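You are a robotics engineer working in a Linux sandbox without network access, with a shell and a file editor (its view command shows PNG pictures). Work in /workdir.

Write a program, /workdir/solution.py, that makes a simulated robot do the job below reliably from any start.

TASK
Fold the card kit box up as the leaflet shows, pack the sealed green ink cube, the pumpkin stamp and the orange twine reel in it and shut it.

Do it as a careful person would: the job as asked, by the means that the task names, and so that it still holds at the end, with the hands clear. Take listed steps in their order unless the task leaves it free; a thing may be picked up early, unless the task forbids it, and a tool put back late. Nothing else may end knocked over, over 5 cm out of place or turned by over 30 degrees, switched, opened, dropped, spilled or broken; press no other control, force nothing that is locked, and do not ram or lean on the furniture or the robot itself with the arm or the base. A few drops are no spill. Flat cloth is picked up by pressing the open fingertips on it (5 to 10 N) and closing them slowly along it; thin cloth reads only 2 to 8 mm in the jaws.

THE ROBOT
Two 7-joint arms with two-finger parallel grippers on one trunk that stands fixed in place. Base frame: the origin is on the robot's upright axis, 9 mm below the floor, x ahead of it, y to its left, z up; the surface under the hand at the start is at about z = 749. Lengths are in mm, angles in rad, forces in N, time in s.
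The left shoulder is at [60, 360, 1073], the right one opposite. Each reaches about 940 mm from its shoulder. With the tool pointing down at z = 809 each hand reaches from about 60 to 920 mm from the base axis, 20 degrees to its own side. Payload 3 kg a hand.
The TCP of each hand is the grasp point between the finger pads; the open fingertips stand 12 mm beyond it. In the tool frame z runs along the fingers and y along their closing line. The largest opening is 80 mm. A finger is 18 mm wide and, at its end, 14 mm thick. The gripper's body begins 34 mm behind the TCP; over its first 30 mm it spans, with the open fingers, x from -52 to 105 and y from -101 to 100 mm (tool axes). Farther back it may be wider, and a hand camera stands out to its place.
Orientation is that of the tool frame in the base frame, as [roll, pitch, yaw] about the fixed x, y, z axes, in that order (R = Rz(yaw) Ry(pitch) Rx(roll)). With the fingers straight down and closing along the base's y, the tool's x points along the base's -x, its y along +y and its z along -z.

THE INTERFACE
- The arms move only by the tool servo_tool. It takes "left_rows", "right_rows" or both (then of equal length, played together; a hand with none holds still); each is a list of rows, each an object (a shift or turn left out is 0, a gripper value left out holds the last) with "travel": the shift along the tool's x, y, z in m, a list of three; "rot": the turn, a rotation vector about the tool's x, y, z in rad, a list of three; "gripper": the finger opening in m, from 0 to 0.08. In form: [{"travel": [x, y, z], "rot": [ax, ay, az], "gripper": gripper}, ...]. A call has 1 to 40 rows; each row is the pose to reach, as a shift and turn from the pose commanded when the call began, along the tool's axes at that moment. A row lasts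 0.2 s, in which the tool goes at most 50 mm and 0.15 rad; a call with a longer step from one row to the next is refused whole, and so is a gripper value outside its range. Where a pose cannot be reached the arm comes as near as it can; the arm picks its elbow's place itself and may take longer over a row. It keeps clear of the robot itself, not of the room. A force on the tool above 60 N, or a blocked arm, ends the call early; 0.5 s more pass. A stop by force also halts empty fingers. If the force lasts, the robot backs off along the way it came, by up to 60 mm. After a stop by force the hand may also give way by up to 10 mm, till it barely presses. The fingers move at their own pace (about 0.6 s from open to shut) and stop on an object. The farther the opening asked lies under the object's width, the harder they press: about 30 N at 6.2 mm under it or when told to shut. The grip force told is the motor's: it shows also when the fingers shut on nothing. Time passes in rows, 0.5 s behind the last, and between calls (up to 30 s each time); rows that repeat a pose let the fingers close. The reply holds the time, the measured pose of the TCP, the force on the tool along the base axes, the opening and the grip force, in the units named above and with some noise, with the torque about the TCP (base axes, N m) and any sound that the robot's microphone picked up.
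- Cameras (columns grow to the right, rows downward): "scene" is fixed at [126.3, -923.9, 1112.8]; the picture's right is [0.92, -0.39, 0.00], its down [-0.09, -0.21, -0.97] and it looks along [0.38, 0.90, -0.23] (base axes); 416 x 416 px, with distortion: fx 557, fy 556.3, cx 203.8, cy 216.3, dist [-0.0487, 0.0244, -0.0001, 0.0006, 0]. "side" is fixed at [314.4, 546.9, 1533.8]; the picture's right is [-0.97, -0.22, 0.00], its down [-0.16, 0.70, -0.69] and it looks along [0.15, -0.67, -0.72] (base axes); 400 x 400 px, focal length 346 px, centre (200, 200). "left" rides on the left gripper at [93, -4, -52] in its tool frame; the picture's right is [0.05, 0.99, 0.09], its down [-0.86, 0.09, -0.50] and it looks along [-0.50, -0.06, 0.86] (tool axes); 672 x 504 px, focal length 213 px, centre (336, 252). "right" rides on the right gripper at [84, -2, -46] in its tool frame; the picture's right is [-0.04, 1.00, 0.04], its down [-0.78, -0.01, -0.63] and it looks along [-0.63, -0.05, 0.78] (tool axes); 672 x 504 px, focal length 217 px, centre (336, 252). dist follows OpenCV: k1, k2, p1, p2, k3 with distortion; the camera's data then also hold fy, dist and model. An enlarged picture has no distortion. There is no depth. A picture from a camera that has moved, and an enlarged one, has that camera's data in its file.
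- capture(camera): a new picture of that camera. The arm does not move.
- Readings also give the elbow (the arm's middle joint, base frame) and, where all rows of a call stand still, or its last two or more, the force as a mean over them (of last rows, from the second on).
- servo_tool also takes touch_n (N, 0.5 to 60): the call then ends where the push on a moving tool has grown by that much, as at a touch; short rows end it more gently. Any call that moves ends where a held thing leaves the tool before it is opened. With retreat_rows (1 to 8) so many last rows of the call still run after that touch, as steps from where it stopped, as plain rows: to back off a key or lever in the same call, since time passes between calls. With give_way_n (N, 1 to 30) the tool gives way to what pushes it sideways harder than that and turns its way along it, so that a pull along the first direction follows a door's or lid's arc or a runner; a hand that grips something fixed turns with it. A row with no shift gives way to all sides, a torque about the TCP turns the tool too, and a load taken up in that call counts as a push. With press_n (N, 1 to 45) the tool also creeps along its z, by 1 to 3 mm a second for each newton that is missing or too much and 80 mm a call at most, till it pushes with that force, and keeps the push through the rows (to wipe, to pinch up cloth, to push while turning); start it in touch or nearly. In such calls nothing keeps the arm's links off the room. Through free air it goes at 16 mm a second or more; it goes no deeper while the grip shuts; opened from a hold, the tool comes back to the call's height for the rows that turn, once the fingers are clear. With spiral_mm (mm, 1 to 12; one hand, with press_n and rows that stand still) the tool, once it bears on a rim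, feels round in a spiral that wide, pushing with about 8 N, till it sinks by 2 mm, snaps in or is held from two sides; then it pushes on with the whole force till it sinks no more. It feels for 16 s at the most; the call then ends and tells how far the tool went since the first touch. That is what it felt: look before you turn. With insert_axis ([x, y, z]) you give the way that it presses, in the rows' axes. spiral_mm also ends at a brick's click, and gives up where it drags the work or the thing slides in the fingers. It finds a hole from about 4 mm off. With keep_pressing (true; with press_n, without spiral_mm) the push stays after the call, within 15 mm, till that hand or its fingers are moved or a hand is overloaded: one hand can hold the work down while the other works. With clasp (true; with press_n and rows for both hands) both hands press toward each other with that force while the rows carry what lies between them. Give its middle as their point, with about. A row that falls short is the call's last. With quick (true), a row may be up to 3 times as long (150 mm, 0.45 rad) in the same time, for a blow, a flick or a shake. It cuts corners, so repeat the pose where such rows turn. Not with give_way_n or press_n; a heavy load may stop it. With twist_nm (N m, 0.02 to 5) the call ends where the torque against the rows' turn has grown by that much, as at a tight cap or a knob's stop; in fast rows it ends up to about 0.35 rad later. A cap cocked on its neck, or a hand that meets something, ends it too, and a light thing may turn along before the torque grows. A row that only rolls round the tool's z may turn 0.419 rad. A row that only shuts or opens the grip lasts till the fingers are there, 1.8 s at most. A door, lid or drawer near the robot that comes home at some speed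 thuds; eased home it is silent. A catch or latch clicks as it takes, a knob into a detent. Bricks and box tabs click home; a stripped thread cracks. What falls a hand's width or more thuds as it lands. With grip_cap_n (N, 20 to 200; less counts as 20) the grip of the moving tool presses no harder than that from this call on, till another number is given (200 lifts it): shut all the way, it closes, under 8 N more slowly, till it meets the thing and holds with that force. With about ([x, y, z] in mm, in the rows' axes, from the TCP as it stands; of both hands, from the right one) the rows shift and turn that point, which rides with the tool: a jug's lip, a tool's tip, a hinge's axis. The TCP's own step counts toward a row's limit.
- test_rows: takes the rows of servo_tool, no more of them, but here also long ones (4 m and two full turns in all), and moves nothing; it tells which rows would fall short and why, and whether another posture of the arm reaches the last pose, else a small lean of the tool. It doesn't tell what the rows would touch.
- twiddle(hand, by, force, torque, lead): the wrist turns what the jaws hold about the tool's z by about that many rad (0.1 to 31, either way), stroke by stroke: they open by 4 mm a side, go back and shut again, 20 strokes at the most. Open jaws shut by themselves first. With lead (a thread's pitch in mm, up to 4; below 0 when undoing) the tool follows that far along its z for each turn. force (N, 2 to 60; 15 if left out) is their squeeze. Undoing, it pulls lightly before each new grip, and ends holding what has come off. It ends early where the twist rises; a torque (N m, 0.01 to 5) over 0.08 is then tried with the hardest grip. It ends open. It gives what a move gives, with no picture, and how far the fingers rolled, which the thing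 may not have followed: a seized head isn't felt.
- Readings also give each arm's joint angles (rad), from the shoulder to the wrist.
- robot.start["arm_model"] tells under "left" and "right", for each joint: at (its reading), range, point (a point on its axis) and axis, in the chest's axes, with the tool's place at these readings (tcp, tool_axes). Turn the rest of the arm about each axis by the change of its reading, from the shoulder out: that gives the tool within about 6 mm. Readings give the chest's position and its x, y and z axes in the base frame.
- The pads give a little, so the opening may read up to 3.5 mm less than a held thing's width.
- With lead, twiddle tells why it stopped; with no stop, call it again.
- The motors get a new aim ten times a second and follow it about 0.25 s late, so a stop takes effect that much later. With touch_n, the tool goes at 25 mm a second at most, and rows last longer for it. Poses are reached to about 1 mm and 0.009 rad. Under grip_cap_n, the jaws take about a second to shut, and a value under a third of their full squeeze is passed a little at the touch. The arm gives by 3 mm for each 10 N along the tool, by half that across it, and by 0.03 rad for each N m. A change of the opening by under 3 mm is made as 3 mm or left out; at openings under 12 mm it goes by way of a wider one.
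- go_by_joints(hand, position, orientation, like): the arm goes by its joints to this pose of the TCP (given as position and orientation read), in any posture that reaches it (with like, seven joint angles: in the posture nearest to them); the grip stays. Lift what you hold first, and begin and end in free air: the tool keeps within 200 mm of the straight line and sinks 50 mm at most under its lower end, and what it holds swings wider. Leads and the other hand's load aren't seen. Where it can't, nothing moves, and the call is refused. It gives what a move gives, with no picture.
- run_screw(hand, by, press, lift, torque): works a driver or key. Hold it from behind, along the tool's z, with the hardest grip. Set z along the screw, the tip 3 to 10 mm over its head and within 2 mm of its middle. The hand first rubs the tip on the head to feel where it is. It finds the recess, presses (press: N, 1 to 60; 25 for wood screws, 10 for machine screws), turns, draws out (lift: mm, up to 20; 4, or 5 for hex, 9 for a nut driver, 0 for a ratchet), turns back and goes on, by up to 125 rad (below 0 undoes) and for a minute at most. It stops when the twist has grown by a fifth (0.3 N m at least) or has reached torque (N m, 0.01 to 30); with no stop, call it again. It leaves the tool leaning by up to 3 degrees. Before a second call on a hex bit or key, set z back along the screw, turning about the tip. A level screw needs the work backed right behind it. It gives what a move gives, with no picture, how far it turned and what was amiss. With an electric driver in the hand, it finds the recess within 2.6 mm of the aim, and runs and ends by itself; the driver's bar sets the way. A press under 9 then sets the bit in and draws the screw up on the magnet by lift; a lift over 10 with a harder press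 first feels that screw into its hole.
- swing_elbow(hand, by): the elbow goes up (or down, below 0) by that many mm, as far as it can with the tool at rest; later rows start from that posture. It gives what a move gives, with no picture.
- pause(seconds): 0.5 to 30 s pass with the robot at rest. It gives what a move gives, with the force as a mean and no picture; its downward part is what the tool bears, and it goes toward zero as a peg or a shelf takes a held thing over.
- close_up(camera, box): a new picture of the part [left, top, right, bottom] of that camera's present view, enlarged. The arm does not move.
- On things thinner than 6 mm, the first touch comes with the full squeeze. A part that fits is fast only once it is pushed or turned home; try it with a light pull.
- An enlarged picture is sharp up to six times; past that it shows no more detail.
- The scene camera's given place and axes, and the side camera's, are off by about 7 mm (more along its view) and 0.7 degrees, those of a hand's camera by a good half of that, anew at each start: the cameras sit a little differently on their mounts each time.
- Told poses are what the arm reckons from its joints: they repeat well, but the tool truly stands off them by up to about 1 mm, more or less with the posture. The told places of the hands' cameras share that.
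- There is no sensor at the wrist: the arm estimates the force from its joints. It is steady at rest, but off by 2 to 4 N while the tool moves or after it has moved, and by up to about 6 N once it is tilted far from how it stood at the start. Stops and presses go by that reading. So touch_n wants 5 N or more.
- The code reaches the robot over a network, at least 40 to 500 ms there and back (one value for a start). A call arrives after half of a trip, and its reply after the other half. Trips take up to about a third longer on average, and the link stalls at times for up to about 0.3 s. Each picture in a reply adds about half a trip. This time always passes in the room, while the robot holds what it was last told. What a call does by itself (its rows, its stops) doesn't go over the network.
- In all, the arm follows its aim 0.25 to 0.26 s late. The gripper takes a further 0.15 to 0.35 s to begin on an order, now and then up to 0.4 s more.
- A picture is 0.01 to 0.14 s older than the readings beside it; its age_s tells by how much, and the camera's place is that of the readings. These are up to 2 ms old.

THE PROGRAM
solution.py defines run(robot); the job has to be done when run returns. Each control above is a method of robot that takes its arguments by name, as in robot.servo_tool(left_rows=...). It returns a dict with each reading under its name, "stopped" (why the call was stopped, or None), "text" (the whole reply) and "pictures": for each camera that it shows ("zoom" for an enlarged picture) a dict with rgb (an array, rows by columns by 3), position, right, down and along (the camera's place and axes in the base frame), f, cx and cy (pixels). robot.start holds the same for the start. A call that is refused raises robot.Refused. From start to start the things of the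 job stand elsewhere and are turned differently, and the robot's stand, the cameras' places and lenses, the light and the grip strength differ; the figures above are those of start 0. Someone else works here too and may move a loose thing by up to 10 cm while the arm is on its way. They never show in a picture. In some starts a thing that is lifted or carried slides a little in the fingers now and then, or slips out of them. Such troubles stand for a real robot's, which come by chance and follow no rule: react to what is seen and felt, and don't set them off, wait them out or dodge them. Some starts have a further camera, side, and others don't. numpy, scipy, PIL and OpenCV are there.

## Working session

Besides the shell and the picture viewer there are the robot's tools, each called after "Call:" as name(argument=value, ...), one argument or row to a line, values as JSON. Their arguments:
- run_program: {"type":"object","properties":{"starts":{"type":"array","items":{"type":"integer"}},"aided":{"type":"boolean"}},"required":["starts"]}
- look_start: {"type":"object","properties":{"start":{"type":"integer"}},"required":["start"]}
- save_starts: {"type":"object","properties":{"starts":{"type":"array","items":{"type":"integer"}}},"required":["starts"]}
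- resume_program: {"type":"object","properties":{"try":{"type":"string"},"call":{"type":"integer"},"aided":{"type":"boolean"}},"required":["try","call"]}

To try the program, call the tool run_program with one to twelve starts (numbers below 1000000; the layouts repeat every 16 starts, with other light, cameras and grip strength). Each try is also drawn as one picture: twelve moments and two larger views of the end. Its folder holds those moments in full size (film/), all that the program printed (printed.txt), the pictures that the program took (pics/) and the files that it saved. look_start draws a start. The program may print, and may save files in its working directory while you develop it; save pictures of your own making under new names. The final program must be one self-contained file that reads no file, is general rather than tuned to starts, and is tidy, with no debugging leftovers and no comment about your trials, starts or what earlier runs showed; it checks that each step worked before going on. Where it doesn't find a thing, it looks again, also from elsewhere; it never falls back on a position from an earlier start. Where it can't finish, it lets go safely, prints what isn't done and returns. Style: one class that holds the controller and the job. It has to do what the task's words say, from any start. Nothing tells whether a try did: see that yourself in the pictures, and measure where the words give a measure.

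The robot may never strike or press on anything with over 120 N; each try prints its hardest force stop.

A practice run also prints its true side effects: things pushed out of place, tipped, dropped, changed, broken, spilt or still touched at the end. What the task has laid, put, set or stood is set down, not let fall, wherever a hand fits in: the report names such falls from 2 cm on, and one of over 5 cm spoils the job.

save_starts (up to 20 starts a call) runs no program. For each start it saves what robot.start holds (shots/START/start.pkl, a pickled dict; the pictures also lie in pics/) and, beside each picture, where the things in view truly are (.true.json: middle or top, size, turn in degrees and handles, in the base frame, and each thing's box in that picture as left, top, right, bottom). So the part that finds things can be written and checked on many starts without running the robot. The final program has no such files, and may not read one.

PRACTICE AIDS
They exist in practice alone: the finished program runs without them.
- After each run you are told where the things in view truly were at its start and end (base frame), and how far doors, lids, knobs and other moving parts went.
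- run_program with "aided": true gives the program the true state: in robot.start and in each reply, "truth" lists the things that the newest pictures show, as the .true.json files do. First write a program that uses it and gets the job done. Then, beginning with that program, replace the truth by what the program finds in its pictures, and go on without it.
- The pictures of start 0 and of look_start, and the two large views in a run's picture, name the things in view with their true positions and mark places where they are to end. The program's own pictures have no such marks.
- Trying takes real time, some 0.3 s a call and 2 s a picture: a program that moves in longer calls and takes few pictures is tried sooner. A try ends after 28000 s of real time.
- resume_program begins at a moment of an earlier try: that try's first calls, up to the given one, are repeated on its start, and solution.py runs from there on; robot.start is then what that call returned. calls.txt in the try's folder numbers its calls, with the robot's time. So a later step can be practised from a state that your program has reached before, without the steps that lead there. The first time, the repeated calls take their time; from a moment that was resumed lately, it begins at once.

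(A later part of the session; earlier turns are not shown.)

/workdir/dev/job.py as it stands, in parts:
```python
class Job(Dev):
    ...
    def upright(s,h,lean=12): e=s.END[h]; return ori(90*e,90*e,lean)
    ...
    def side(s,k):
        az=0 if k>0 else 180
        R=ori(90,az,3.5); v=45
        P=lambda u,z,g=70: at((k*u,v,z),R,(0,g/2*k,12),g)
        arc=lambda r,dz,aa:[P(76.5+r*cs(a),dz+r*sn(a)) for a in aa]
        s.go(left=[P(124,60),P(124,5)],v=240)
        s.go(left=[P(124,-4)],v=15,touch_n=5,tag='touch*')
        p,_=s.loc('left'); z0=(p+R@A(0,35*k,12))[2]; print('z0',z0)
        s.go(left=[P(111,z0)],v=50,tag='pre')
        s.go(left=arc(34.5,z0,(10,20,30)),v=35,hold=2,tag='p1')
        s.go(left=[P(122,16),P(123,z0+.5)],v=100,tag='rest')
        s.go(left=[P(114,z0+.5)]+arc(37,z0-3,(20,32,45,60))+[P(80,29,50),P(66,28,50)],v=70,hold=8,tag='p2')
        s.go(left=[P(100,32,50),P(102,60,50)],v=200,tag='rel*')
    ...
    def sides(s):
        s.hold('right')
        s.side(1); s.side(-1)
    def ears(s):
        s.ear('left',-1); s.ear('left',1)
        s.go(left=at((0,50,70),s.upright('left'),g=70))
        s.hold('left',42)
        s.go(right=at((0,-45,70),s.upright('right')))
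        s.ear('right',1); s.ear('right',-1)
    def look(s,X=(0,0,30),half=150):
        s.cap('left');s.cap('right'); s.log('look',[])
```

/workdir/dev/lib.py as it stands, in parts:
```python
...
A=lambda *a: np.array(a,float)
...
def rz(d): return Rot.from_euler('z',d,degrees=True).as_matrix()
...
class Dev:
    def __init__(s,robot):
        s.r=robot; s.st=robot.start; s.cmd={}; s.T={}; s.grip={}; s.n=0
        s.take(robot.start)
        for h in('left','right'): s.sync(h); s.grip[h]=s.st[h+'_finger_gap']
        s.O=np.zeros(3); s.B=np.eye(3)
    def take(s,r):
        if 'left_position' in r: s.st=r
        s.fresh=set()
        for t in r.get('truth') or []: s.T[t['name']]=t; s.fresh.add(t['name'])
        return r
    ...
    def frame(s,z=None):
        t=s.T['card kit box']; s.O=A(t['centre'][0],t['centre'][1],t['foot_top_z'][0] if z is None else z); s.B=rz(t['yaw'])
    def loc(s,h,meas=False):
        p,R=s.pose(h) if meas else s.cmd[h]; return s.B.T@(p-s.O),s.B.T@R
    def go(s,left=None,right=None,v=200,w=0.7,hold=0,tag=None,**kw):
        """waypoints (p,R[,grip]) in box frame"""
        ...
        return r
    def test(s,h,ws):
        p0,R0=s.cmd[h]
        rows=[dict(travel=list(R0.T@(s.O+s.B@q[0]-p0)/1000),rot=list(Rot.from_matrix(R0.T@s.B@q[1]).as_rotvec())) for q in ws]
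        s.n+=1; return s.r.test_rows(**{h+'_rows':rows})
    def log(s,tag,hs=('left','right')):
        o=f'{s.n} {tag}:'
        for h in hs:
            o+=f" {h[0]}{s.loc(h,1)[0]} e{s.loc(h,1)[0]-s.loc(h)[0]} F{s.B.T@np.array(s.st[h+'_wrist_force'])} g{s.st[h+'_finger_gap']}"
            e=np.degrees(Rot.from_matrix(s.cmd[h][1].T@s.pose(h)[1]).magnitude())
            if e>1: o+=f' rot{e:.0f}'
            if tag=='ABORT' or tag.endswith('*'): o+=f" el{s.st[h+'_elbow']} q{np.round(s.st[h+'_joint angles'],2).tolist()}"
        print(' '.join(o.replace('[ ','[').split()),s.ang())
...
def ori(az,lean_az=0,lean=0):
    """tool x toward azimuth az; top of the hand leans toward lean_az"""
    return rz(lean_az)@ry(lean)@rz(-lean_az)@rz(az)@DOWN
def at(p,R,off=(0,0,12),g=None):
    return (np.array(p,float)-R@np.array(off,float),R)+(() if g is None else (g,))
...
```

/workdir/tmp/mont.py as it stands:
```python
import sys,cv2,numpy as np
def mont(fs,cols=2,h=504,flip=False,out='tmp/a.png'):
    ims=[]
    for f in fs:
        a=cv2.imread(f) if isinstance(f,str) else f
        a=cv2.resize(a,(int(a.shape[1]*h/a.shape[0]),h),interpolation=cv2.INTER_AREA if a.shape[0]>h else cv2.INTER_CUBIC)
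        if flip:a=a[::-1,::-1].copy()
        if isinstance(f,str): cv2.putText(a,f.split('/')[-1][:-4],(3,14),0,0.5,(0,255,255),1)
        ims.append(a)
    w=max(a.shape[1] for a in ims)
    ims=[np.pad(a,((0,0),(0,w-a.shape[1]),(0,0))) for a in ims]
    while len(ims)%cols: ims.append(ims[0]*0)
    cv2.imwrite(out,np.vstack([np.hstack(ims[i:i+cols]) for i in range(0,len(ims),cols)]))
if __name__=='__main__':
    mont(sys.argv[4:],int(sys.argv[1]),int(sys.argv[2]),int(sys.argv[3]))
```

View /workdir/runs/016_start1/film.png

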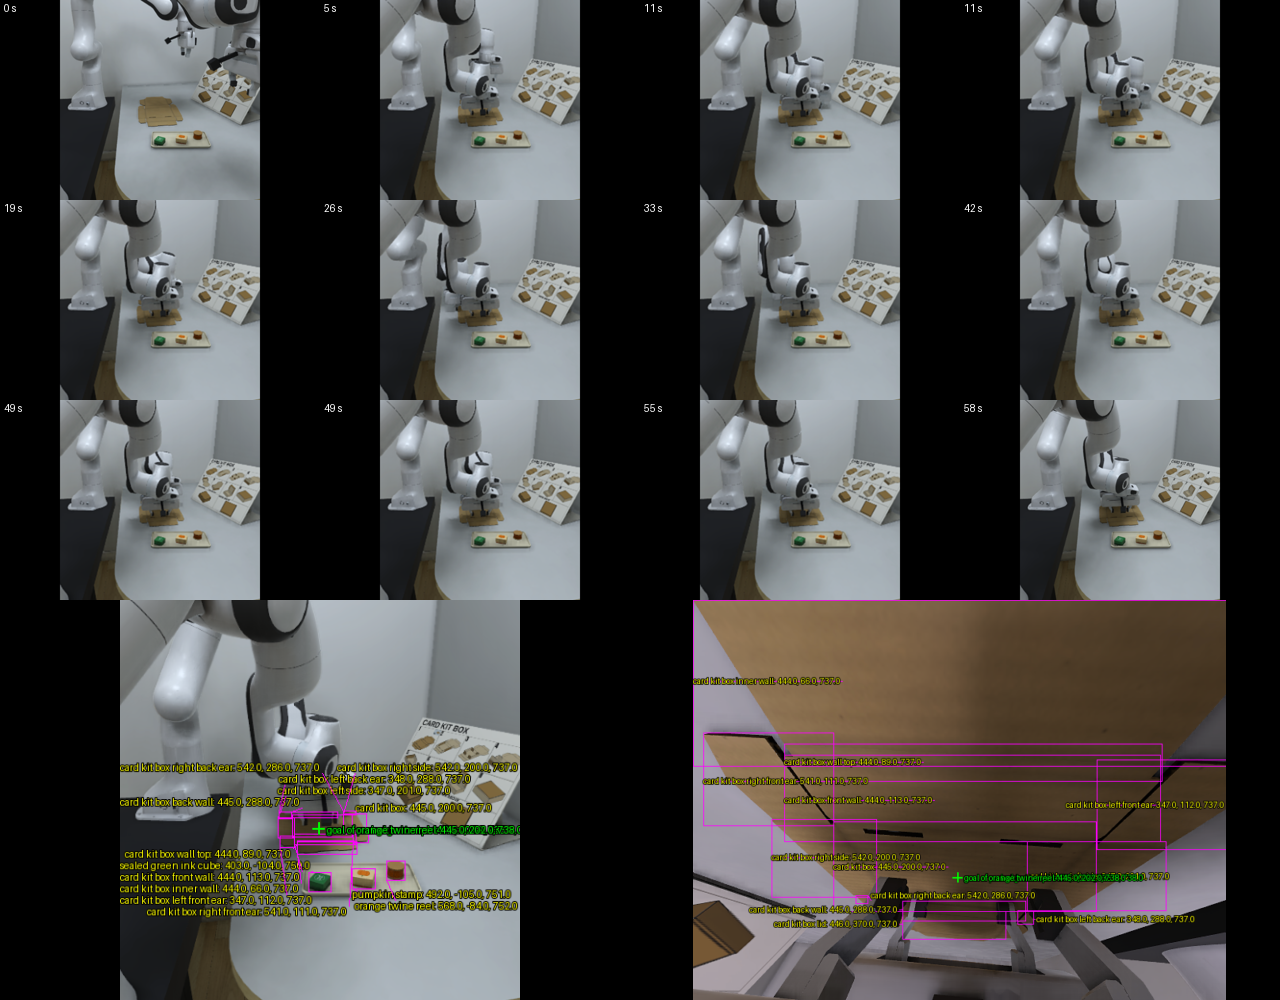

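```bash
cd /workdir
cat > tmp/arm.py <<'E'
import numpy as np,pickle
from scipy.spatial.transform import Rotation as Rot
def T(a,d,al,th):
    c,s,ca,sa=np.cos(th),np.sin(th),np.cos(al),np.sin(al)
    return np.array([[c,-s,0,a],[s*ca,c*ca,-sa,-d*sa],[s*sa,c*sa,ca,d*ca],[0,0,0,1]])
H=np.pi/2
DH=[(0,0,0),(0,0,-H),(0,316,H),(82.5,0,H),(-82.5,384,-H),(0,0,H),(88,0,H)]
def fk(h,q):
    q=np.array(q,float).copy(); q[3]=-q[3]; q[5]=np.pi-q[5]; q[6]+=np.pi/4
    M=np.eye(4); M[:3,3]=(60,360 if h=='left' else -360,1073); F=[]
    for (a,d,al),t in zip(DH,q): M=M@T(a,d,al,t); F.append(M)
    F.append(M@T(0,107+100,0,-np.pi/4+np.pi)); return F
CAP=[(2,(0,0,-220),(0,0,-70),60,'l3'),(3,(0,0,-60),(0,0,60),60,'l4'),(4,(0,0,-310),(0,0,-210),60,'l5a'),(4,(0,80,-200),(0,100,0),30,'plate'),(5,(0,0,-80),(0,0,10),50,'l6'),(6,(0,0,-60),(0,0,80),44,'l7'),(7,(0,-70,-65),(0,70,-65),32,'hand')]
def segd(a,b,c,d):
    t=np.linspace(0,1,15)[:,None]; P=a+(b-a)*t; Q=c+(d-c)*t
    return np.linalg.norm(P[:,None]-Q[None],axis=2).min()
def caps(h,q):
    F=fk(h,q); return [((F[i]@[*a,1])[:3],(F[i]@[*b,1])[:3],r,n) for i,a,b,r,n in CAP]
def clear(ql,qr,n=3):
    o=[(round(segd(a,b,c,d)-r-r2),n1,n2) for a,b,r,n1 in caps('left',ql) for c,d,r2,n2 in caps('right',qr)]
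    return sorted(o)[:n]
if __name__=='__main__':
    np.set_printoptions(precision=2,suppress=True)
    s=pickle.load(open('shots/1/start.pkl','rb'))
    for h in('left','right'):
        F=fk(h,s[h+'_joint angles']); print(F[-1][:3,3],s[h+'_position'],Rot.from_matrix(F[-1][:3,:3]).as_euler('xyz'),s[h+'_orientation'],F[3][:3,3],s[h+'_elbow'])
    print(s['arm_model']['left'])
    ql=[-0.18,0.44,0.46,2.67,0.47,0.03,-1.81];qr=[0.56,0.74,0.35,1.95,-0.27,0.34,-0.52]
    print(fk('left',ql)[-1],fk('right',qr)[-1],clear(ql,qr,6))
E
python3 tmp/arm.py; grep -n "meet" runs/012_start1/printed.txt | cut -c1-250; tail -22 runs/012_start1/printed.txt | cut -c1-200
```

```text
[ 576.02  511.57 1057.62] [576.7, 208.4, 1058.2] [ 3.14 -0.   -3.14] [-3.142, 0.0, 3.141] [ 134.81  382.39 1390.12] [134.9, 337.9, 1389.9]
[ 621.06 -260.28 1016.  ] [620.7, -260.8, 1015.9] [ 3.14  0.   -3.14] [-3.142, 0.0, -3.142] [ 178.86 -341.69 1376.64] [179.0, -342.0, 1377.0]
{'at': [0.18169, -0.01431, 0.1028, 2.11988, 0.00262, 1.0362, 0.28344], 'range': [[-2.86234, 2.86234], [-1.72788, 1.72788], [-2.86234, 2.86234], [0.10472, 3.03687], [-2.86234, 2.86234], [-0.57596, 3.12414], [-3.64774, 2.07694]], 'point': [[60.0, 360.0, 0.0], [60.0, 360.0, 0.0], [55.6, 360.8, 316.0], [134.7, 337.7, 317.1], [492.2, 233.3, 192.4], [492.2, 233.3, 192.4], [576.7, 208.7, 85.3]], 'axis': [[0.0, 0.0, -1.0], [0.1807, 0.9835, 0.0], [0.014, -0.0026, -0.9999], [0.2806, 0.9598, 0.0015], [-0.8259, 0.2407, 0.5098], [0.2793, 0.9602, -0.0009], [0.0006, 0.0007, 1.0]], 'slides': [False, False, False, False, False, False, False], 'tcp': [576.6, 208.6, -14.7], 'tool_axes': [[-1.0, -0.0003, 0.0006], [-0.0003, 1.0, -0.0007], [-0.0006, -0.0007, -1.0]]}
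[[  0.01  -1.    -0.   439.39]
 [ -0.98  -0.01   0.21 478.61]
 [ -0.21   0.    -0.98 750.14]
 [  0.     0.     0.     1.  ]] [[  0.    -1.     0.   437.24]
 [ -0.98  -0.     0.21 157.16]
 [ -0.21  -0.    -0.98 773.88]
 [  0.     0.     0.     1.  ]] [(222, 'l7', 'l7'), (234, 'l7', 'hand'), (237, 'l6', 'l7'), (243, 'l6', 'hand'), (244, 'l5a', 'l7'), (258, 'hand', 'hand')]
12:  ! ['left hand out of reach, approached as far as the arm can: row 8 (row 8: the arm would meet the other arm; short by 7.0 mm and 0.0 rad)']
17:  ! ['left hand out of reach, approached as far as the arm can: row 1 (row 1: the arm would meet the other arm; short by 25.0 mm and 0.0 rad)']
18:  ! ['left hand out of reach, approached as far as the arm can: row 3 (row 3: the arm would meet the other arm; short by 5.0 mm and 0.0 rad)']
20:  ! ['right hand out of reach, approached as far as the arm can: row 1 (row 1: the arm would meet the other arm; short by 37.0 mm and 0.0 rad)']
27:  ! ['right hand out of reach, approached as far as the arm can: row 8 (row 8: the arm would meet the other arm; short by 3.0 mm and 0.0 rad)', 'stops so far: 1, the hardest at 60 N']
16 rel: l[-78.5 35.9 74.1] e[-0.7 -0.1 0.6] F[3. -0.7 -1. ] g49.9 | 
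18 look: | 
  ! ['left hand out of reach, approached as far as the arm can: row 8 (row 8: the arm would meet the other arm; short by 7.0 mm and 0.0 rad)']
20 ear: l[-52.5 80.4 41.7] e[-3.5 15.2 -0.2] F[-1.1 -0.1 -0.4] g0.0 | 
21 rel: l[-43.7 121.6 82.3] e[-3.7 14.9 0.4] F[-0.4 -0.4 0.1] g0.0 | 
23 ear: l[45.5 80.7 42.8] e[-3.5 15.5 0.9] F[1.2 2.4 -0.1] g0.0 | Rs=66 Rbe=85
24 rel: l[36.6 121.4 82.6] e[-3.4 14.7 0.7] F[0.4 -0.7 0.3] g0.0 | Rs=59 Rbe=45
  ! ['left hand out of reach, approached as far as the arm can: row 1 (row 1: the arm would meet the other arm; short by 25.0 mm and 0.0 rad)']
  ! ['left hand out of reach, approached as far as the arm can: row 3 (row 3: the arm would meet the other arm; short by 5.0 mm and 0.0 rad)']
27 hold: l[-3.6 55.8 67.8] e[-3.6 15.3 60.1] F[-0.8 0.7 1.1] g69.4 | box[440, 202, 737],0,0
  ! ['right hand out of reach, approached as far as the arm can: row 1 (row 1: the arm would meet the other arm; short by 37.0 mm and 0.0 rad)']
  ! ['the right wrist leant on something, up to 9 N', 'stops so far: 1, the hardest at 60 N', 'stopped in row 4 (right hand): the force on the tool passed its limit at 60 N (the readings are from afte
  ! ['stops so far: 1, the hardest at 60 N']
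30 ear: r[48.6 -65.7 41.8] e[-0.4 -0.5 -0.1] F[-0.2 -2.4 -0.8] g0.0 | Rs=58 Ls=1 Lfe=0 Rbe=45 Lbe=0 fw=0 box[482, 186, 737],4,0
  ! ['stops so far: 1, the hardest at 60 N']
31 rel: r[ 39.5 -107.9 81.8] e[-0.5 -1.2 -0.1] F[-0.1 -0.2 -1.6] g0.0 | 
  ! ['stops so far: 1, the hardest at 60 N']
  ! ['right hand out of reach, approached as far as the arm can: row 8 (row 8: the arm would meet the other arm; short by 3.0 mm and 0.0 rad)', 'stops so far: 1, the hardest at 60 N']
33 ear: r[-51.6 -77.3 42.3] e[-2.6 -12.1 0.4] F[0.2 -1.6 -1. ] g0.0 | Rw=0?
  ! ['stops so far: 1, the hardest at 60 N']
34 rel: r[-42.3 -118.8 81.7] e[-2.3 -12.1 -0.2] F[0.1 -0.6 0.3] g0.0 | 
36 look: | 
```

```bash
cd /workdir && python3 - <<'E'
s=open('tmp/arm.py').read()
s=s.replace("M=np.eye(4); M[:3,3]=(60,360 if h=='left' else -360,1073); F=[]","M=np.eye(4); M[:3,3]=(60,360 if h=='left' else -360,1073); F=[]\n    if h=='left':\n        if MIRROR: M[1,1]=-1\n        else: q[[0,2,4]]*=-1; q[6]=np.pi/2-q[6]")
s=s.replace("H=np.pi/2","H=np.pi/2; MIRROR=True")
s=s.replace("F.append(M@T(0,107+100,0,-np.pi/4+np.pi)); return F","F.append(M@T(0,107+100,0,-np.pi/4+np.pi)@np.diag([1,-1 if h=='left' and MIRROR else 1,1,1])); return F")
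s=s.replace("    print(s['arm_model']['left'])\n","")
s+="    MIRROR=False; print(fk('left',ql)[-1][:3,3],clear(ql,qr,6))\n"
open('tmp/arm.py','w').write(s)
E
python3 tmp/arm.py; python3 tmp/mont.py 3 500 0 runs/016_start1/film/00_0s.png runs/016_start1/film/06_33s.png runs/016_start1/film/11_58s.png
```

```text
[ 576.02  208.43 1057.62] [576.7, 208.4, 1058.2] [-3.14 -0.    3.14] [-3.142, 0.0, 3.141] [ 134.81  337.61 1390.12] [134.9, 337.9, 1389.9]
[ 621.06 -260.28 1016.  ] [620.7, -260.8, 1015.9] [ 3.14  0.   -3.14] [-3.142, 0.0, -3.142] [ 178.86 -341.69 1376.64] [179.0, -342.0, 1377.0]
[[  0.01   1.    -0.   439.39]
 [  0.98  -0.01  -0.21 241.39]
 [ -0.21  -0.    -0.98 750.14]
 [  0.     0.     0.     1.  ]] [[  0.    -1.     0.   437.24]
 [ -0.98  -0.     0.21 157.16]
 [ -0.21  -0.    -0.98 773.88]
 [  0.     0.     0.     1.  ]] [(2, 'l6', 'l7'), (6, 'plate', 'l7'), (21, 'l6', 'l6'), (26, 'plate', 'l6'), (41, 'l6', 'plate'), (48, 'plate', 'plate')]
[439.39 241.39 750.14] [(49, 'hand', 'hand'), (51, 'l7', 'l7'), (53, 'l7', 'hand'), (62, 'l6', 'l7'), (74, 'hand', 'l7'), (80, 'l6', 'l6')]
```

View /workdir/tmp/a.png

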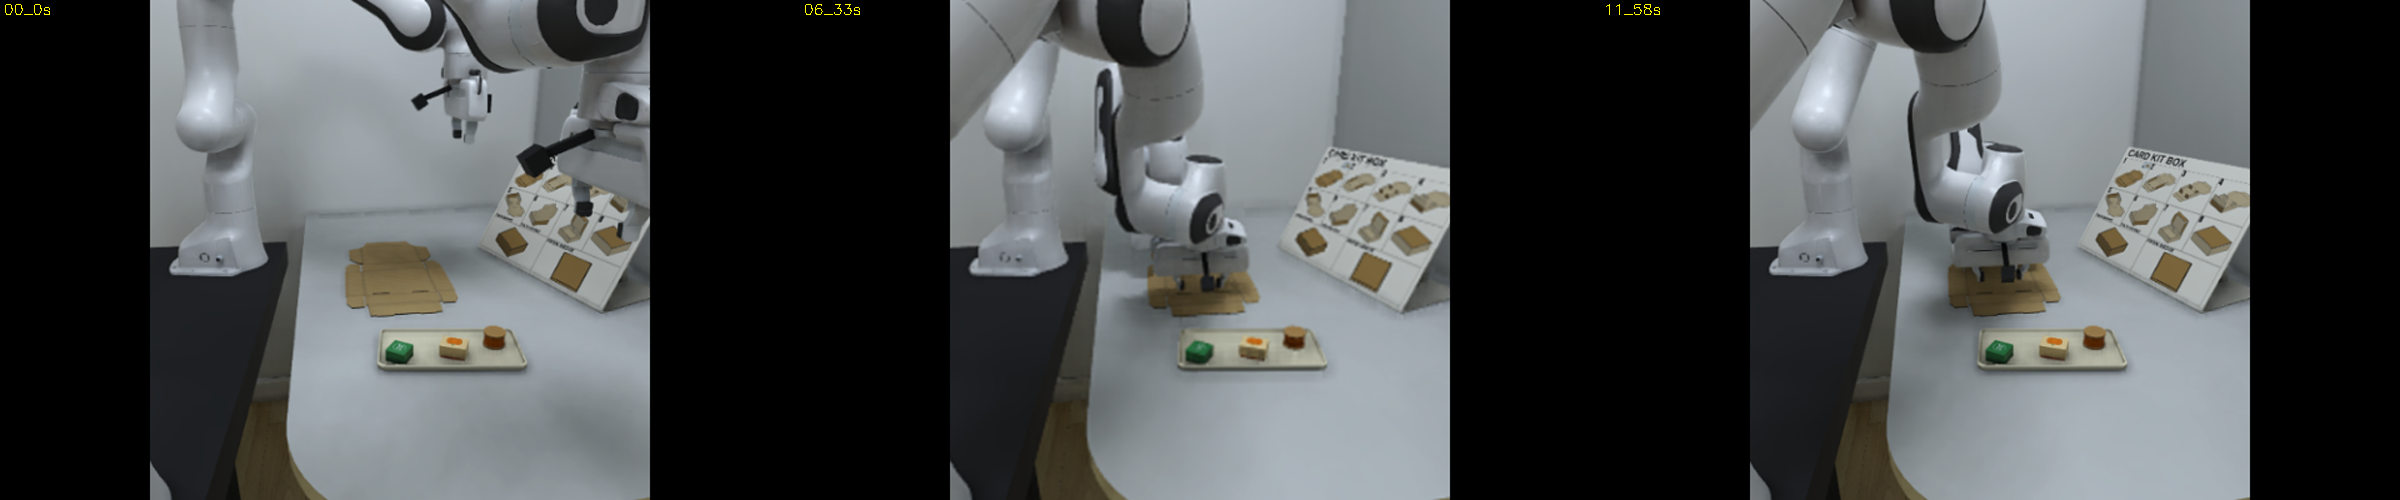

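```bash
cd /workdir
cat > tmp/post.py <<'E'
import sys; sys.path[:0]=['tmp','dev']
from arm import *; from lib import ori,at,rz,A
LO=np.array([-2.86,-1.72,-2.86,.105,-2.86,-.575,-3.64]);HI=np.array([2.86,1.72,2.86,3.03,2.86,3.12,2.07])
def err(h,q,p,R):
    M=fk(h,q)[-1]; return np.r_[(p-M[:3,3])/1000,.3*Rot.from_matrix(R@M[:3,:3].T).as_rotvec()]
def ik(h,p,R,q,fix=None,it=40):
    q=np.array(q,float)
    if fix: q[fix[0]]=fix[1]
    for _ in range(it):
        e=err(h,q,p,R)
        if np.linalg.norm(e)<1e-4: break
        J=np.array([(e-err(h,q+1e-4*np.eye(7)[i],p,R))/1e-4 for i in range(7)]).T
        if fix: J[:,fix[0]]=0
        d=J.T@np.linalg.solve(J@J.T+1e-5*np.eye(6),e); q=np.clip(q+d*min(1,.4/abs(d).max()),LO,HI)
    return q,np.linalg.norm(err(h,q,p,R))*1000
if __name__=='__main__':
  np.set_printoptions(precision=2,suppress=True)
  for O,yaw in(((438,200),0),((520,200),0),((520,200),20),((480,290),20),((520,100),10)):
    O=A(*O,736);B=rz(yaw); print(O,yaw)
    for ll,lr in((12,12),(0,0)):
      for q5 in(-1.2,-.8,-.4,0,.4):
        p,R=at((0,42,3),ori(90,90,ll)); ql,e1=ik('left',O+B@p,B@R,[0,.5,0,2.4,0,.3,-1.5-q5],(4,q5))
        p,R=at((0,-42,3),ori(270,270,lr)); qr,e2=ik('right',O+B@p,B@R,[.8,.7,0,2,0,.3,-.7-q5],(4,q5))
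        print(ll,lr,q5,ql,qr,round(e1),round(e2),[c for c in clear(ql,qr,8) if c[1:] not in(('hand','hand'),)][:2])
E
python3 tmp/post.py
```

```text
[438. 200. 736.] 0
12 12 -1.2 [-0.78  0.65  0.71  2.58 -1.2   0.21 -0.55] [ 0.04  1.12  0.89  1.84 -1.2   0.64  0.01] 0 0 [(54, 'l7', 'l7'), (66, 'hand', 'l7')]
12 12 -0.8 [-0.53  0.53  0.52  2.64 -0.8   0.07 -0.83] [ 0.29  0.91  0.61  1.88 -0.8   0.43 -0.18] 0 0 [(54, 'l7', 'l7'), (66, 'hand', 'l7')]
12 12 -0.4 [-0.4   0.48  0.48  2.68 -0.4   0.02 -1.14] [ 0.51  0.81  0.38  1.92 -0.4   0.32 -0.43] 0 0 [(54, 'l7', 'l7'), (66, 'hand', 'l7')]
12 12 0 [-0.32  0.46  0.49  2.7   0.    0.   -1.45] [ 0.72  0.76  0.2   1.94  0.    0.29 -0.71] 0 0 [(25, 'l6', 'l6'), (26, 'plate', 'l6')]
12 12 0.4 [-0.22  0.44  0.48  2.68  0.4   0.02 -1.76] [ 0.95  0.75 -0.    1.92  0.4   0.32 -0.99] 0 0 [(-20, 'l6', 'l6'), (-10, 'plate', 'l6')]
0 0 -1.2 [-0.59  0.55  0.66  2.56 -1.2   0.35 -0.4 ] [ 0.09  1.18  0.98  1.72 -1.2   0.97  0.  ] 0 0 [(-4, 'l7', 'l7'), (28, 'hand', 'l7')]
0 0 -0.8 [-0.15  0.43  0.28  2.62 -0.8   0.16 -0.67] [ 0.35  0.94  0.63  1.76 -0.8   0.73 -0.16] 0 0 [(-4, 'l7', 'l7'), (28, 'hand', 'l7')]
0 0 -0.4 [ 0.12  0.39  0.1   2.66 -0.4   0.09 -0.97] [ 0.64  0.81  0.31  1.79 -0.4   0.6  -0.38] 0 0 [(-4, 'l7', 'l7'), (21, 'l6', 'l6')]
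0 0 0 [ 0.3   0.39  0.    2.68  0.    0.08 -1.27] [ 0.94  0.78 -0.    1.81  0.    0.56 -0.63] 0 0 [(-42, 'l6', 'l6'), (-41, 'plate', 'l6')]
0 0 0.4 [ 0.49  0.39 -0.1   2.66  0.4   0.09 -1.57] [ 1.24  0.81 -0.31  1.79  0.4   0.6  -0.88] 0 0 [(-77, 'l6', 'l6'), (-70, 'plate', 'l6')]
[520. 200. 736.] 0
12 12 -1.2 [-0.92  0.9   0.91  2.34 -1.2   0.5  -0.64] [-0.01  1.27  0.98  1.61 -1.2   0.79 -0.18] 0 0 [(54, 'l7', 'l7'), (66, 'hand', 'l7')]
12 12 -0.8 [-0.65  0.69  0.67  2.39 -0.8   0.28 -0.88] [ 0.2   1.05  0.68  1.65 -0.8   0.58 -0.34] 0 0 [(54, 'l7', 'l7'), (66, 'hand', 'l7')]
12 12 -0.4 [-0.44  0.59  0.52  2.44 -0.4   0.19 -1.17] [ 0.42  0.93  0.43  1.69 -0.4   0.47 -0.56] 0 0 [(54, 'l7', 'l7'), (66, 'hand', 'l7')]
12 12 0 [-0.26  0.54  0.41  2.45  0.    0.17 -1.47] [ 0.64  0.87  0.2   1.7   0.    0.43 -0.81] 0 0 [(12, 'l6', 'l6'), (13, 'plate', 'l6')]
12 12 0.4 [-0.05  0.5   0.28  2.44  0.4   0.19 -1.77] [ 0.89  0.86 -0.05  1.69  0.4   0.47 -1.06] 0 0 [(-27, 'l6', 'l6'), (-16, 'plate', 'l6')]
0 0 -1.2 [-0.74  0.78  0.84  2.32 -1.2   0.59 -0.51] [ 0.09  1.3   1.01  1.48 -1.2   1.07 -0.17] 0 0 [(-4, 'l7', 'l7'), (28, 'hand', 'l7')]
0 0 -0.8 [-0.35  0.57  0.47  2.37 -0.8   0.35 -0.74] [ 0.31  1.07  0.66  1.51 -0.8   0.85 -0.31] 0 0 [(-4, 'l7', 'l7'), (28, 'hand', 'l7')]
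0 0 -0.4 [-0.02  0.5   0.2   2.41 -0.4   0.25 -1.03] [ 0.57  0.94  0.32  1.55 -0.4   0.72 -0.5 ] 0 0 [(-4, 'l7', 'l7'), (0, 'l6', 'l6')]
0 0 0 [ 0.25  0.49 -0.    2.43  0.    0.23 -1.32] [ 0.84  0.9  -0.    1.56  0.    0.68 -0.73] 0 0 [(-57, 'l6', 'l6'), (-57, 'plate', 'l6')]
0 0 0.4 [ 0.52  0.5  -0.2   2.41  0.4   0.25 -1.61] [ 1.12  0.94 -0.32  1.55  0.4   0.72 -0.95] 0 0 [(-81, 'l6', 'l6'), (-71, 'plate', 'l6')]
[520. 200. 736.] 20
12 12 -1.2 [-0.73  0.73  0.71  2.41 -1.2   0.26 -0.21] [-0.03  1.39  1.09  1.51 -1.2   0.93 -0.61] 0 0 [(54, 'l7', 'l7'), (67, 'hand', 'l7')]
12 12 -0.8 [-0.47  0.6   0.49  2.47 -0.8   0.1  -0.48] [ 0.15  1.15  0.78  1.54 -0.8   0.72 -0.75] 0 0 [(54, 'l7', 'l7'), (66, 'hand', 'l7')]
12 12 -0.4 [-0.32  0.54  0.41  2.52 -0.4   0.04 -0.79] [ 0.36  1.    0.51  1.58 -0.4   0.6  -0.96] 0 0 [(54, 'l7', 'l7'), (66, 'hand', 'l7')]
12 12 0 [-0.21  0.52  0.38  2.53  0.    0.03 -1.1 ] [ 0.59  0.92  0.24  1.59  0.    0.56 -1.19] 0 0 [(3, 'l6', 'l6'), (6, 'l6', 'plate')]
12 12 0.4 [-0.09  0.5   0.34  2.52  0.4   0.04 -1.42] [ 0.85  0.91 -0.05  1.58  0.4   0.6  -1.42] 0 0 [(-54, 'l6', 'l6'), (-53, 'l6', 'plate')]
0 0 -1.2 [-0.72  0.74  0.82  2.36 -1.2   0.55 -0.13] [ 0.11  1.32  1.02  1.42 -1.2   1.09 -0.56] 0 0 [(-4, 'l7', 'l7'), (28, 'hand', 'l7')]
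0 0 -0.8 [-0.32  0.54  0.45  2.42 -0.8   0.32 -0.38] [ 0.31  1.1   0.67  1.45 -0.8   0.88 -0.68] 0 0 [(-4, 'l7', 'l7'), (28, 'hand', 'l7')]
0 0 -0.4 [ 0.    0.48  0.19  2.46 -0.4   0.23 -0.66] [ 0.56  0.97  0.33  1.48 -0.4   0.75 -0.87] 0 0 [(-4, 'l7', 'l7'), (0, 'l6', 'l6')]
0 0 0 [ 0.26  0.47 -0.    2.47  0.    0.2  -0.96] [ 0.83  0.93  0.    1.5   0.    0.71 -1.09] 0 0 [(-61, 'l6', 'l6'), (-58, 'l6', 'plate')]
0 0 0.4 [ 0.53  0.48 -0.19  2.46  0.4   0.23 -1.25] [ 1.1   0.97 -0.33  1.48  0.4   0.75 -1.31] 0 0 [(-100, 'l6', 'l6'), (-65, 'l6', 'plate')]
[480. 290. 736.] 20
12 12 -1.2 [-0.94  0.63  0.66  2.56 -1.2   0.18 -0.41] [ 0.21  1.47  1.11  1.28 -1.2   0.99 -0.56] 0 0 [(54, 'l7', 'l7'), (66, 'hand', 'l7')]
12 12 -0.8 [-0.7   0.53  0.48  2.62 -0.8   0.04 -0.7 ] [ 0.36  1.25  0.79  1.31 -0.8   0.8  -0.68] 0 0 [(54, 'l7', 'l7'), (66, 'hand', 'l7')]
12 12 -0.4 [-0.59  0.49  0.45  2.67 -0.4  -0.01 -1.01] [ 0.55  1.11  0.5   1.34 -0.4   0.69 -0.85] 0 0 [(52, 'l6', 'l6'), (54, 'l7', 'l7')]
12 12 0 [-0.51  0.47  0.46  2.68  0.   -0.02 -1.32] [ 0.76  1.04  0.21  1.36  0.    0.65 -1.06] 0 0 [(-5, 'l6', 'l6'), (-4, 'plate', 'l6')]
12 12 0.4 [-0.43  0.45  0.47  2.67  0.4  -0.01 -1.63] [ 1.    1.03 -0.09  1.34  0.4   0.69 -1.27] 0 0 [(-50, 'l6', 'l6'), (-43, 'plate', 'l6')]
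0 0 -1.2 [-0.84  0.58  0.69  2.53 -1.2   0.39 -0.28] [ 0.36  1.43  1.05  1.13 -1.2   1.18 -0.54] 0 0 [(-4, 'l7', 'l7'), (28, 'hand', 'l7')]
0 0 -0.8 [-0.4   0.44  0.32  2.59 -0.8   0.19 -0.55] [ 0.51  1.24  0.69  1.16 -0.8   1.   -0.64] 0 0 [(-4, 'l7', 'l7'), (28, 'hand', 'l7')]
0 0 -0.4 [-0.13  0.41  0.11  2.63 -0.4   0.12 -0.85] [ 0.72  1.12  0.34  1.19 -0.4   0.89 -0.79] 0 0 [(-12, 'l6', 'l6'), (-6, 'plate', 'l6')]
0 0 0 [ 0.08  0.4  -0.    2.64  0.    0.1  -1.15] [ 0.95  1.08  0.    1.21  0.    0.85 -0.97] 0 0 [(-68, 'l6', 'l6'), (-66, 'plate', 'l6')]
0 0 0.4 [ 0.28  0.41 -0.11  2.63  0.4   0.12 -1.45] [ 1.19  1.12 -0.34  1.19  0.4   0.89 -1.15] 0 0 [(-94, 'l6', 'l6'), (-75, 'plate', 'l6')]
[520. 100. 736.] 10
12 12 -1.2 [-0.59  0.84  0.8   2.29 -1.2   0.39 -0.22] [-0.26  1.2   0.99  1.85 -1.2   0.74 -0.42] 0 0 [(54, 'l7', 'l7'), (66, 'hand', 'l7')]
12 12 -0.8 [-0.31  0.67  0.56  2.35 -0.8   0.19 -0.48] [-0.03  0.95  0.71  1.9  -0.8   0.51 -0.61] 0 0 [(54, 'l7', 'l7'), (66, 'hand', 'l7')]
12 12 -0.4 [-0.12  0.6   0.43  2.39 -0.4   0.12 -0.77] [ 0.2   0.82  0.48  1.93 -0.4   0.4  -0.85] 0 0 [(54, 'l7', 'l7'), (66, 'hand', 'l7')]
12 12 0 [ 0.03  0.56  0.35  2.41  0.    0.1  -1.08] [ 0.42  0.76  0.28  1.95  0.    0.36 -1.13] 0 0 [(13, 'l6', 'l6'), (16, 'l6', 'plate')]
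12 12 0.4 [ 0.19  0.54  0.25  2.39  0.4   0.12 -1.39] [ 0.68  0.73  0.04  1.93  0.4   0.4  -1.4 ] 0 0 [(-48, 'l6', 'l6'), (-47, 'l6', 'plate')]
0 0 -1.2 [-0.54  0.85  0.87  2.23 -1.2   0.67 -0.16] [-0.14  1.15  0.97  1.78 -1.2   0.94 -0.36] 0 0 [(-4, 'l7', 'l7'), (28, 'hand', 'l7')]
0 0 -0.8 [-0.17  0.63  0.51  2.28 -0.8   0.41 -0.38] [ 0.13  0.9   0.62  1.82 -0.8   0.69 -0.53] 0 0 [(-4, 'l7', 'l7'), (28, 'hand', 'l7')]
0 0 -0.4 [ 0.16  0.55  0.23  2.32 -0.4   0.31 -0.66] [ 0.43  0.78  0.3   1.85 -0.4   0.56 -0.76] 0 0 [(-4, 'l7', 'l7'), (14, 'l6', 'l6')]
0 0 0 [ 0.45  0.53  0.    2.34  0.    0.28 -0.95] [ 0.73  0.75  0.    1.87  0.    0.53 -1.01] 0 0 [(-51, 'l6', 'l6'), (-47, 'l6', 'plate')]
0 0 0.4 [ 0.74  0.55 -0.23  2.32  0.4   0.31 -1.24] [ 1.03  0.78 -0.3   1.85  0.4   0.56 -1.27] 0 0 [(-98, 'l6', 'l6'), (-65, 'l6', 'plate')]
```

```bash
cd /workdir
python3 - <<'E'
s=open('dev/lib.py').read()
s=s.replace("    def test(s,h,ws):",'''    def fk(s,h,q):
        m=s.r.start['arm_model'][h]; R=np.eye(3); t=np.array(s.st['chest position'],float); ax=[]
        for a,c,d in zip(np.array(m['axis']),np.array(m['point']),q-m['at']):
            ax.append((R@a,R@c+t)); Q=Rot.from_rotvec(a*d).as_matrix(); t=t+R@(c-Q@c); R=R@Q
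        p=R@m['tcp']+t
        return p,R@np.array(m['tool_axes']).T,np.array([np.r_[np.cross(a,p-c)/300,a] for a,c in ax]).T
    def ik(s,h,p,R,q5=-.9):
        lo,hi=np.array(s.r.start['arm_model'][h]['range']).T; best=None
        for q7 in(-.8,-2.6,1.):
            q=A(0,.8,.6,2,q5,.6,q7)
            for _ in range(60):
                p1,R1,J=s.fk(h,q); e=np.r_[(p-p1)/300,Rot.from_matrix(R@R1.T).as_rotvec()]; J[:,4]=0
                if np.linalg.norm(e)<1e-3: return q
                d=J.T@np.linalg.solve(J@J.T+1e-4*np.eye(6),e); q=np.clip(q+d*min(1,.4/abs(d).max()),lo,hi)
    def place(s,h,w,q5=-.9,tag='place*'):
        p,R=s.O+s.B@w[0],s.B@w[1]; q=s.ik(h,p,R,q5); print('like',np.round(q,2).tolist())
        s.take(s.r.go_by_joints(hand=h,position=list(p),orientation=list(Rot.from_matrix(R).as_euler('xyz')),like=list(q))); s.n+=1
        s.cmd[h]=(p,R); s.log(tag,[h])
    def test(s,h,ws):''')
s=s.replace("""g{s.st[h+'_finger_gap']}\"""","""g{s.st[h+'_finger_gap']} w{s.st[h+'_joint angles'][4]:.1f}\"""")
open('dev/lib.py','w').write(s)
s=open('dev/job.py').read()
a=s.index("        s.go(left=[P(124,60),P(124,5)]"); b=s.index("        s.go(left=[P(111,z0)]")
s=s[:a]+'''        s.go(left=[P(124,60),P(124,8)],v=240)
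        s.go(left=[P(124,-1)],v=30,tag='touch')
        p,_=s.loc('left',1); z0=(p+R@A(0,35*k,12))[2]; print('z0',z0)
'''+s[b:]
s=s.replace("*'","'")
open('dev/job.py','w').write(s)
E
python3 -c "
import pickle;s=pickle.load(open('/workdir/shots/1/start.pkl','rb'));print([k for k in s])"
cat > dev/run.py <<'E'
def main(d):
    d.frame(735.3)
    d.place('left',at((60,100,120),ori(90)))
    d.place('right',at((0,-60,100),d.upright('right')))
    d.look()
    d.sides()
    d.ears()
    d.look()
E
sh dev/mk
```

```text
['stopped', 'text', 't', 'left_position', 'left_orientation', 'left_wrist_force', 'left_wrist_torque', 'left_finger_gap', 'left_gripper_force', 'left_joint angles', 'left_elbow', 'right_position', 'right_orientation', 'right_wrist_force', 'right_wrist_torque', 'right_finger_gap', 'right_gripper_force', 'right_joint angles', 'right_elbow', 'chest position', 'chest axes', 'pictures', 'arm_model']
```

Call:
run_program(
  starts=[1],
  aided=true,
)

```text
start 1: the program ran to its end; ended at 59 s after 33 calls; force stops 0; side effects: kit box is still touched; picture: runs/017_start1/film.png
truly, at the start (base frame, mm): card kit box middle [438.0, 200.0, 737.0], turned 0.0 degrees; sealed green ink cube middle [403.0, -104.0, 750.0], turned -125.0 degrees; card kit box inside top [438.0, 202.0, 738.0], turned 0.0 degrees; pumpkin stamp middle [492.0, -105.0, 751.0], turned 155.0 degrees; orange twine reel middle [568.0, -84.0, 752.0], turned -177.0 degrees; card kit box right side middle [535.0, 199.0, 737.0], turned to 0.0 degrees (shut 90.0, open 0.0); card kit box right back ear middle [535.0, 286.0, 737.0], turned to 0.0 degrees (shut 90.0, open 0.0); card kit box right front ear middle [535.0, 111.0, 737.0], turned to -0.0 degrees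 (shut 90.0, open 0.0); kit box leaflet middle [839.0, 225.0, 868.0], turned -72.0 degrees; kit goods tray middle [489.0, -88.0, 741.0], turned -98.0 degrees; card kit box back wall middle [438.0, 287.0, 737.0], turned to -0.0 degrees (shut 90.0, open 0.0); card kit box front wall middle [438.0, 113.0, 737.0], turned to -0.0 degrees (shut 90.0, open 0.0); card kit box right lid wing middle [526.0, 371.0, 737.0], turned to 0.0 degrees (shut 90.0, open 0.0); card kit box wall top middle [438.0, 89.0, 737.0], turned to -0.0 degrees (shut 90.0, open 0.0); card kit box inner wall middle [437.0, 65.0, 737.0], turned to 0.0 degrees (shut 90.0, open 0.0); card kit box lid middle [439.0, 369.0, 737.0], turned to -0.0 degrees (shut 90.0, open 0.0)
truly, at the end (base frame, mm): card kit box middle [441.0, 201.0, 737.0], turned -1.0 degrees; sealed green ink cube middle [403.0, -104.0, 750.0], turned -125.0 degrees; card kit box inside top [441.0, 202.0, 738.0], turned -1.0 degrees; pumpkin stamp middle [492.0, -105.0, 751.0], turned 155.0 degrees; orange twine reel middle [568.0, -84.0, 752.0], turned -177.0 degrees; card kit box front wall middle [440.0, 113.0, 737.0], turned to 0.0 degrees (shut 90.0, open 0.0); card kit box back wall middle [442.0, 288.0, 737.0], turned to 0.0 degrees (shut 90.0, open 0.0); card kit box wall top middle [439.0, 89.0, 737.0], turned to -0.0 degrees (shut 90.0, open 0.0); card kit box right back ear middle [513.0, 275.0, 765.0], turned to 57.7 degrees (shut 90.0, open 0.0); card kit box inner wall middle [439.0, 66.0, 737.0], turned to -0.0 degrees (shut 90.0, open 0.0); card kit box right front ear middle [527.0, 110.0, 754.0], turned to 0.0 degrees (shut 90.0, open 0.0); card kit box right side middle [529.0, 199.0, 754.0], turned to 56.4 degrees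 (shut 90.0, open 0.0); card kit box left back ear middle [345.0, 289.0, 738.0], turned to 0.0 degrees (shut 90.0, open 0.0); card kit box left front ear middle [343.0, 113.0, 738.0], turned to 0.0 degrees (shut 90.0, open 0.0); card kit box left side middle [344.0, 202.0, 738.0], turned to 3.6 degrees (shut 90.0, open 0.0); card kit box lid middle [444.0, 370.0, 737.0], turned to -0.0 degrees (shut 90.0, open 0.0)
truly, parts that move: card kit box right side turns from 90 (shut) to 0 (open) degrees: 0 at the start, 0 to 106.1 on the way, 56.4 at the end; card kit box right back ear turns from 90 (shut) to 0 (open) degrees: 0 at the start, 0 to 108.1 on the way, 57.7 at the end; card kit box right front ear turns from 90 (shut) to 0 (open) degrees: -0 at the start, -0 to -0 on the way, 0 at the end; card kit box back wall turns from 90 (shut) to 0 (open) degrees: -0 at the start, -0 to -0 on the way, 0 at the end; card kit box front wall turns from 90 (shut) to 0 (open) degrees: -0 at the start, -0 to -0 on the way, 0 at the end; card kit box right lid wing turns from 90 (shut) to 0 (open) degrees: 0 at the start, 0 to 0 on the way, 0 at the end; card kit box wall top turns from 90 (shut) to 0 (open) degrees: -0 at the start, -0 to -0 on the way, -0 at the end; card kit box inner wall turns from 90 (shut) to 0 (open) degrees: 0 at the start, 0 to 0 on the way, -0 at the end
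 100. 131.9] e[-0.1 0. -0.1] F[-0.7 1.2 -1.3] g80.0 w-0.9 el[182.1, 506.0, 1338.1] q[-1.31, 0.52, 1.35, 2.53, -0.88, 0.68, -0.82] | box[438, 200, 737],0,0
like [-0.03, 0.83, 0.95, 1.99, -0.9, 0.63, -0.13]
2 place*: r[-0.5 -62.2 111.9] e[-0.5 0.3 0.2] F[-0.3 -2.5 -1.1] g80.0 w-0.9 el[324.0, -297.0, 1255.0] q[-0.01, 0.81, 0.93, 2.0, -0.87, 0.62, -0.14] | 
4 look: | 
7 hold: r[ 0.6 -44.3 16.7] e[0.6 0.2 9.2] F[-2.5 -6.5 19.5] g69.8 w-1.0 | 
9 touch: l[89.1 44.7 14.6] e[-0.7 -0.3 1.5] F[-2.1 1.9 6.8] g69.8 w-1.1 | 
z0 0.4856835352176301
10 pre: l[79.6 46.8 15.5] e[2.8 1.8 0.9] F[10.6 2.2 1.8] g71.4 w-1.1 | Rs=1 box[436, 201, 737],1,0
11 p1: l[75.4 47.2 32.7] e[3.2 2.2 0.9] F[9.3 3.3 -0.1] g71.4 w-1.1 | Rs=26
12 rest: l[88.6 44.2 15.3] e[-0.2 -0.8 0.2] F[-1. -1. 0.2] g69.8 w-1.1 | Rs=8
13 p2: l[42.7 44.3 43. ] e[0.9 -0.7 1.5] F[3.4 -0.9 3.7] g50.3 w-1.1 | Rs=106 box[436, 202, 737],1,0
14 rel: l[77.3 44.8 73.6] e[-0.5 -0.2 0.1] F[1.7 -0.3 -0.1] g49.9 w-1.0 | Rs=56
16 touch: l[-90.7 44.8 14.7] e[-0.9 -0.2 1.6] F[1.3 -1.4 13.2] g69.8 w-1.7 | 
z0 0.5856835352176528
17 pre: l[-83.9 45. 14.3] e[-7.1 0. -0.4] F[-13.4 1.1 10.2] g71.4 w-1.5 rot1 | box[437, 202, 737],0,0
18 p1: l[-72.3 45.4 32.1] e[-0.1 0.4 0.1] F[-0.1 -0.3 -1.7] g69.8 w-1.4 | Rs=56 Ls=2 box[441, 200, 737],-1,0
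19 rest: l[-89.3 44.6 15.6] e[-0.5 -0.4 0.4] F[1.3 0.3 0.2] g69.8 w-1.7 | 
20 p2: l[-41.8 44.6 41.5] e[-0. -0.4 -0. ] F[-2. 0.3 0.2] g49.9 w-1.1 | Ls=4
21 rel: l[-78.4 44.7 73.4] e[-0.6 -0.3 -0.1] F[-0.7 -0.5 -1.6] g49.9 w-0.7 | 
22 at: l[-130.2 94.1 34.2] e[-0.2 0. 0.4] F[0.1 -1. -0.3] g0.0 w1.0 | 
23 ear: l[-49.8 65.1 41.9] e[-0.8 -0.5 0.1] F[0. -1. -0.6] g0.0 w0.8 | 
24 rel: l[-40.8 107.3 81.3] e[-0.8 0.2 -0.5] F[1.3 0.3 -0.8] g0.0 w0.7 | 
25 at: l[130.2 93.5 33.8] e[0.2 -0.6 -0. ] F[-0.6 -0.2 -1.3] g0.0 w0.2 | 
26 ear: l[48.6 65.6 42.1] e[-0.4 0. 0.3] F[0.6 0.4 1. ] g0.0 w0.3 | Rs=64 Rbe=108
27 rel: l[40.8 106.6 81.9] e[0.8 -0.5 0.1] F[-0.3 -0.3 -0.8] g0.0 w0.3 | Rs=56 Rbe=58
30 hold: l[0.9 44.9 16.4] e[0.9 0.4 5.7] F[-4. -0.5 17.1] g69.8 w0.5 | box[441, 201, 737],-1,0
  ! ['right hand out of reach, approached as far as the arm can: row 1 (row 1: the arm would meet the other arm; short by 28.0 mm and 0.0 rad)']
31 ABORT: l[1. 44.9 16.4] e[1. 0.4 5.7] F[-4.9 -0.8 19.1] g69.8 w0.5 el[263.1, 361.0, 1329.0] q[-0.19, 0.44, 0.47, 2.67, 0.5, 0.03, -1.83] r[-0.4 -45.4 17.2] e[-0.4 2.1 -64.5] F[0. 0. -1.4] g69.8 w-1.0 el[344.9, -257.9, 1194.1] q[0.16, 1.0, 0.75, 1.86, -1.0, 0.52, -0.07] | 
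33 look: |
```

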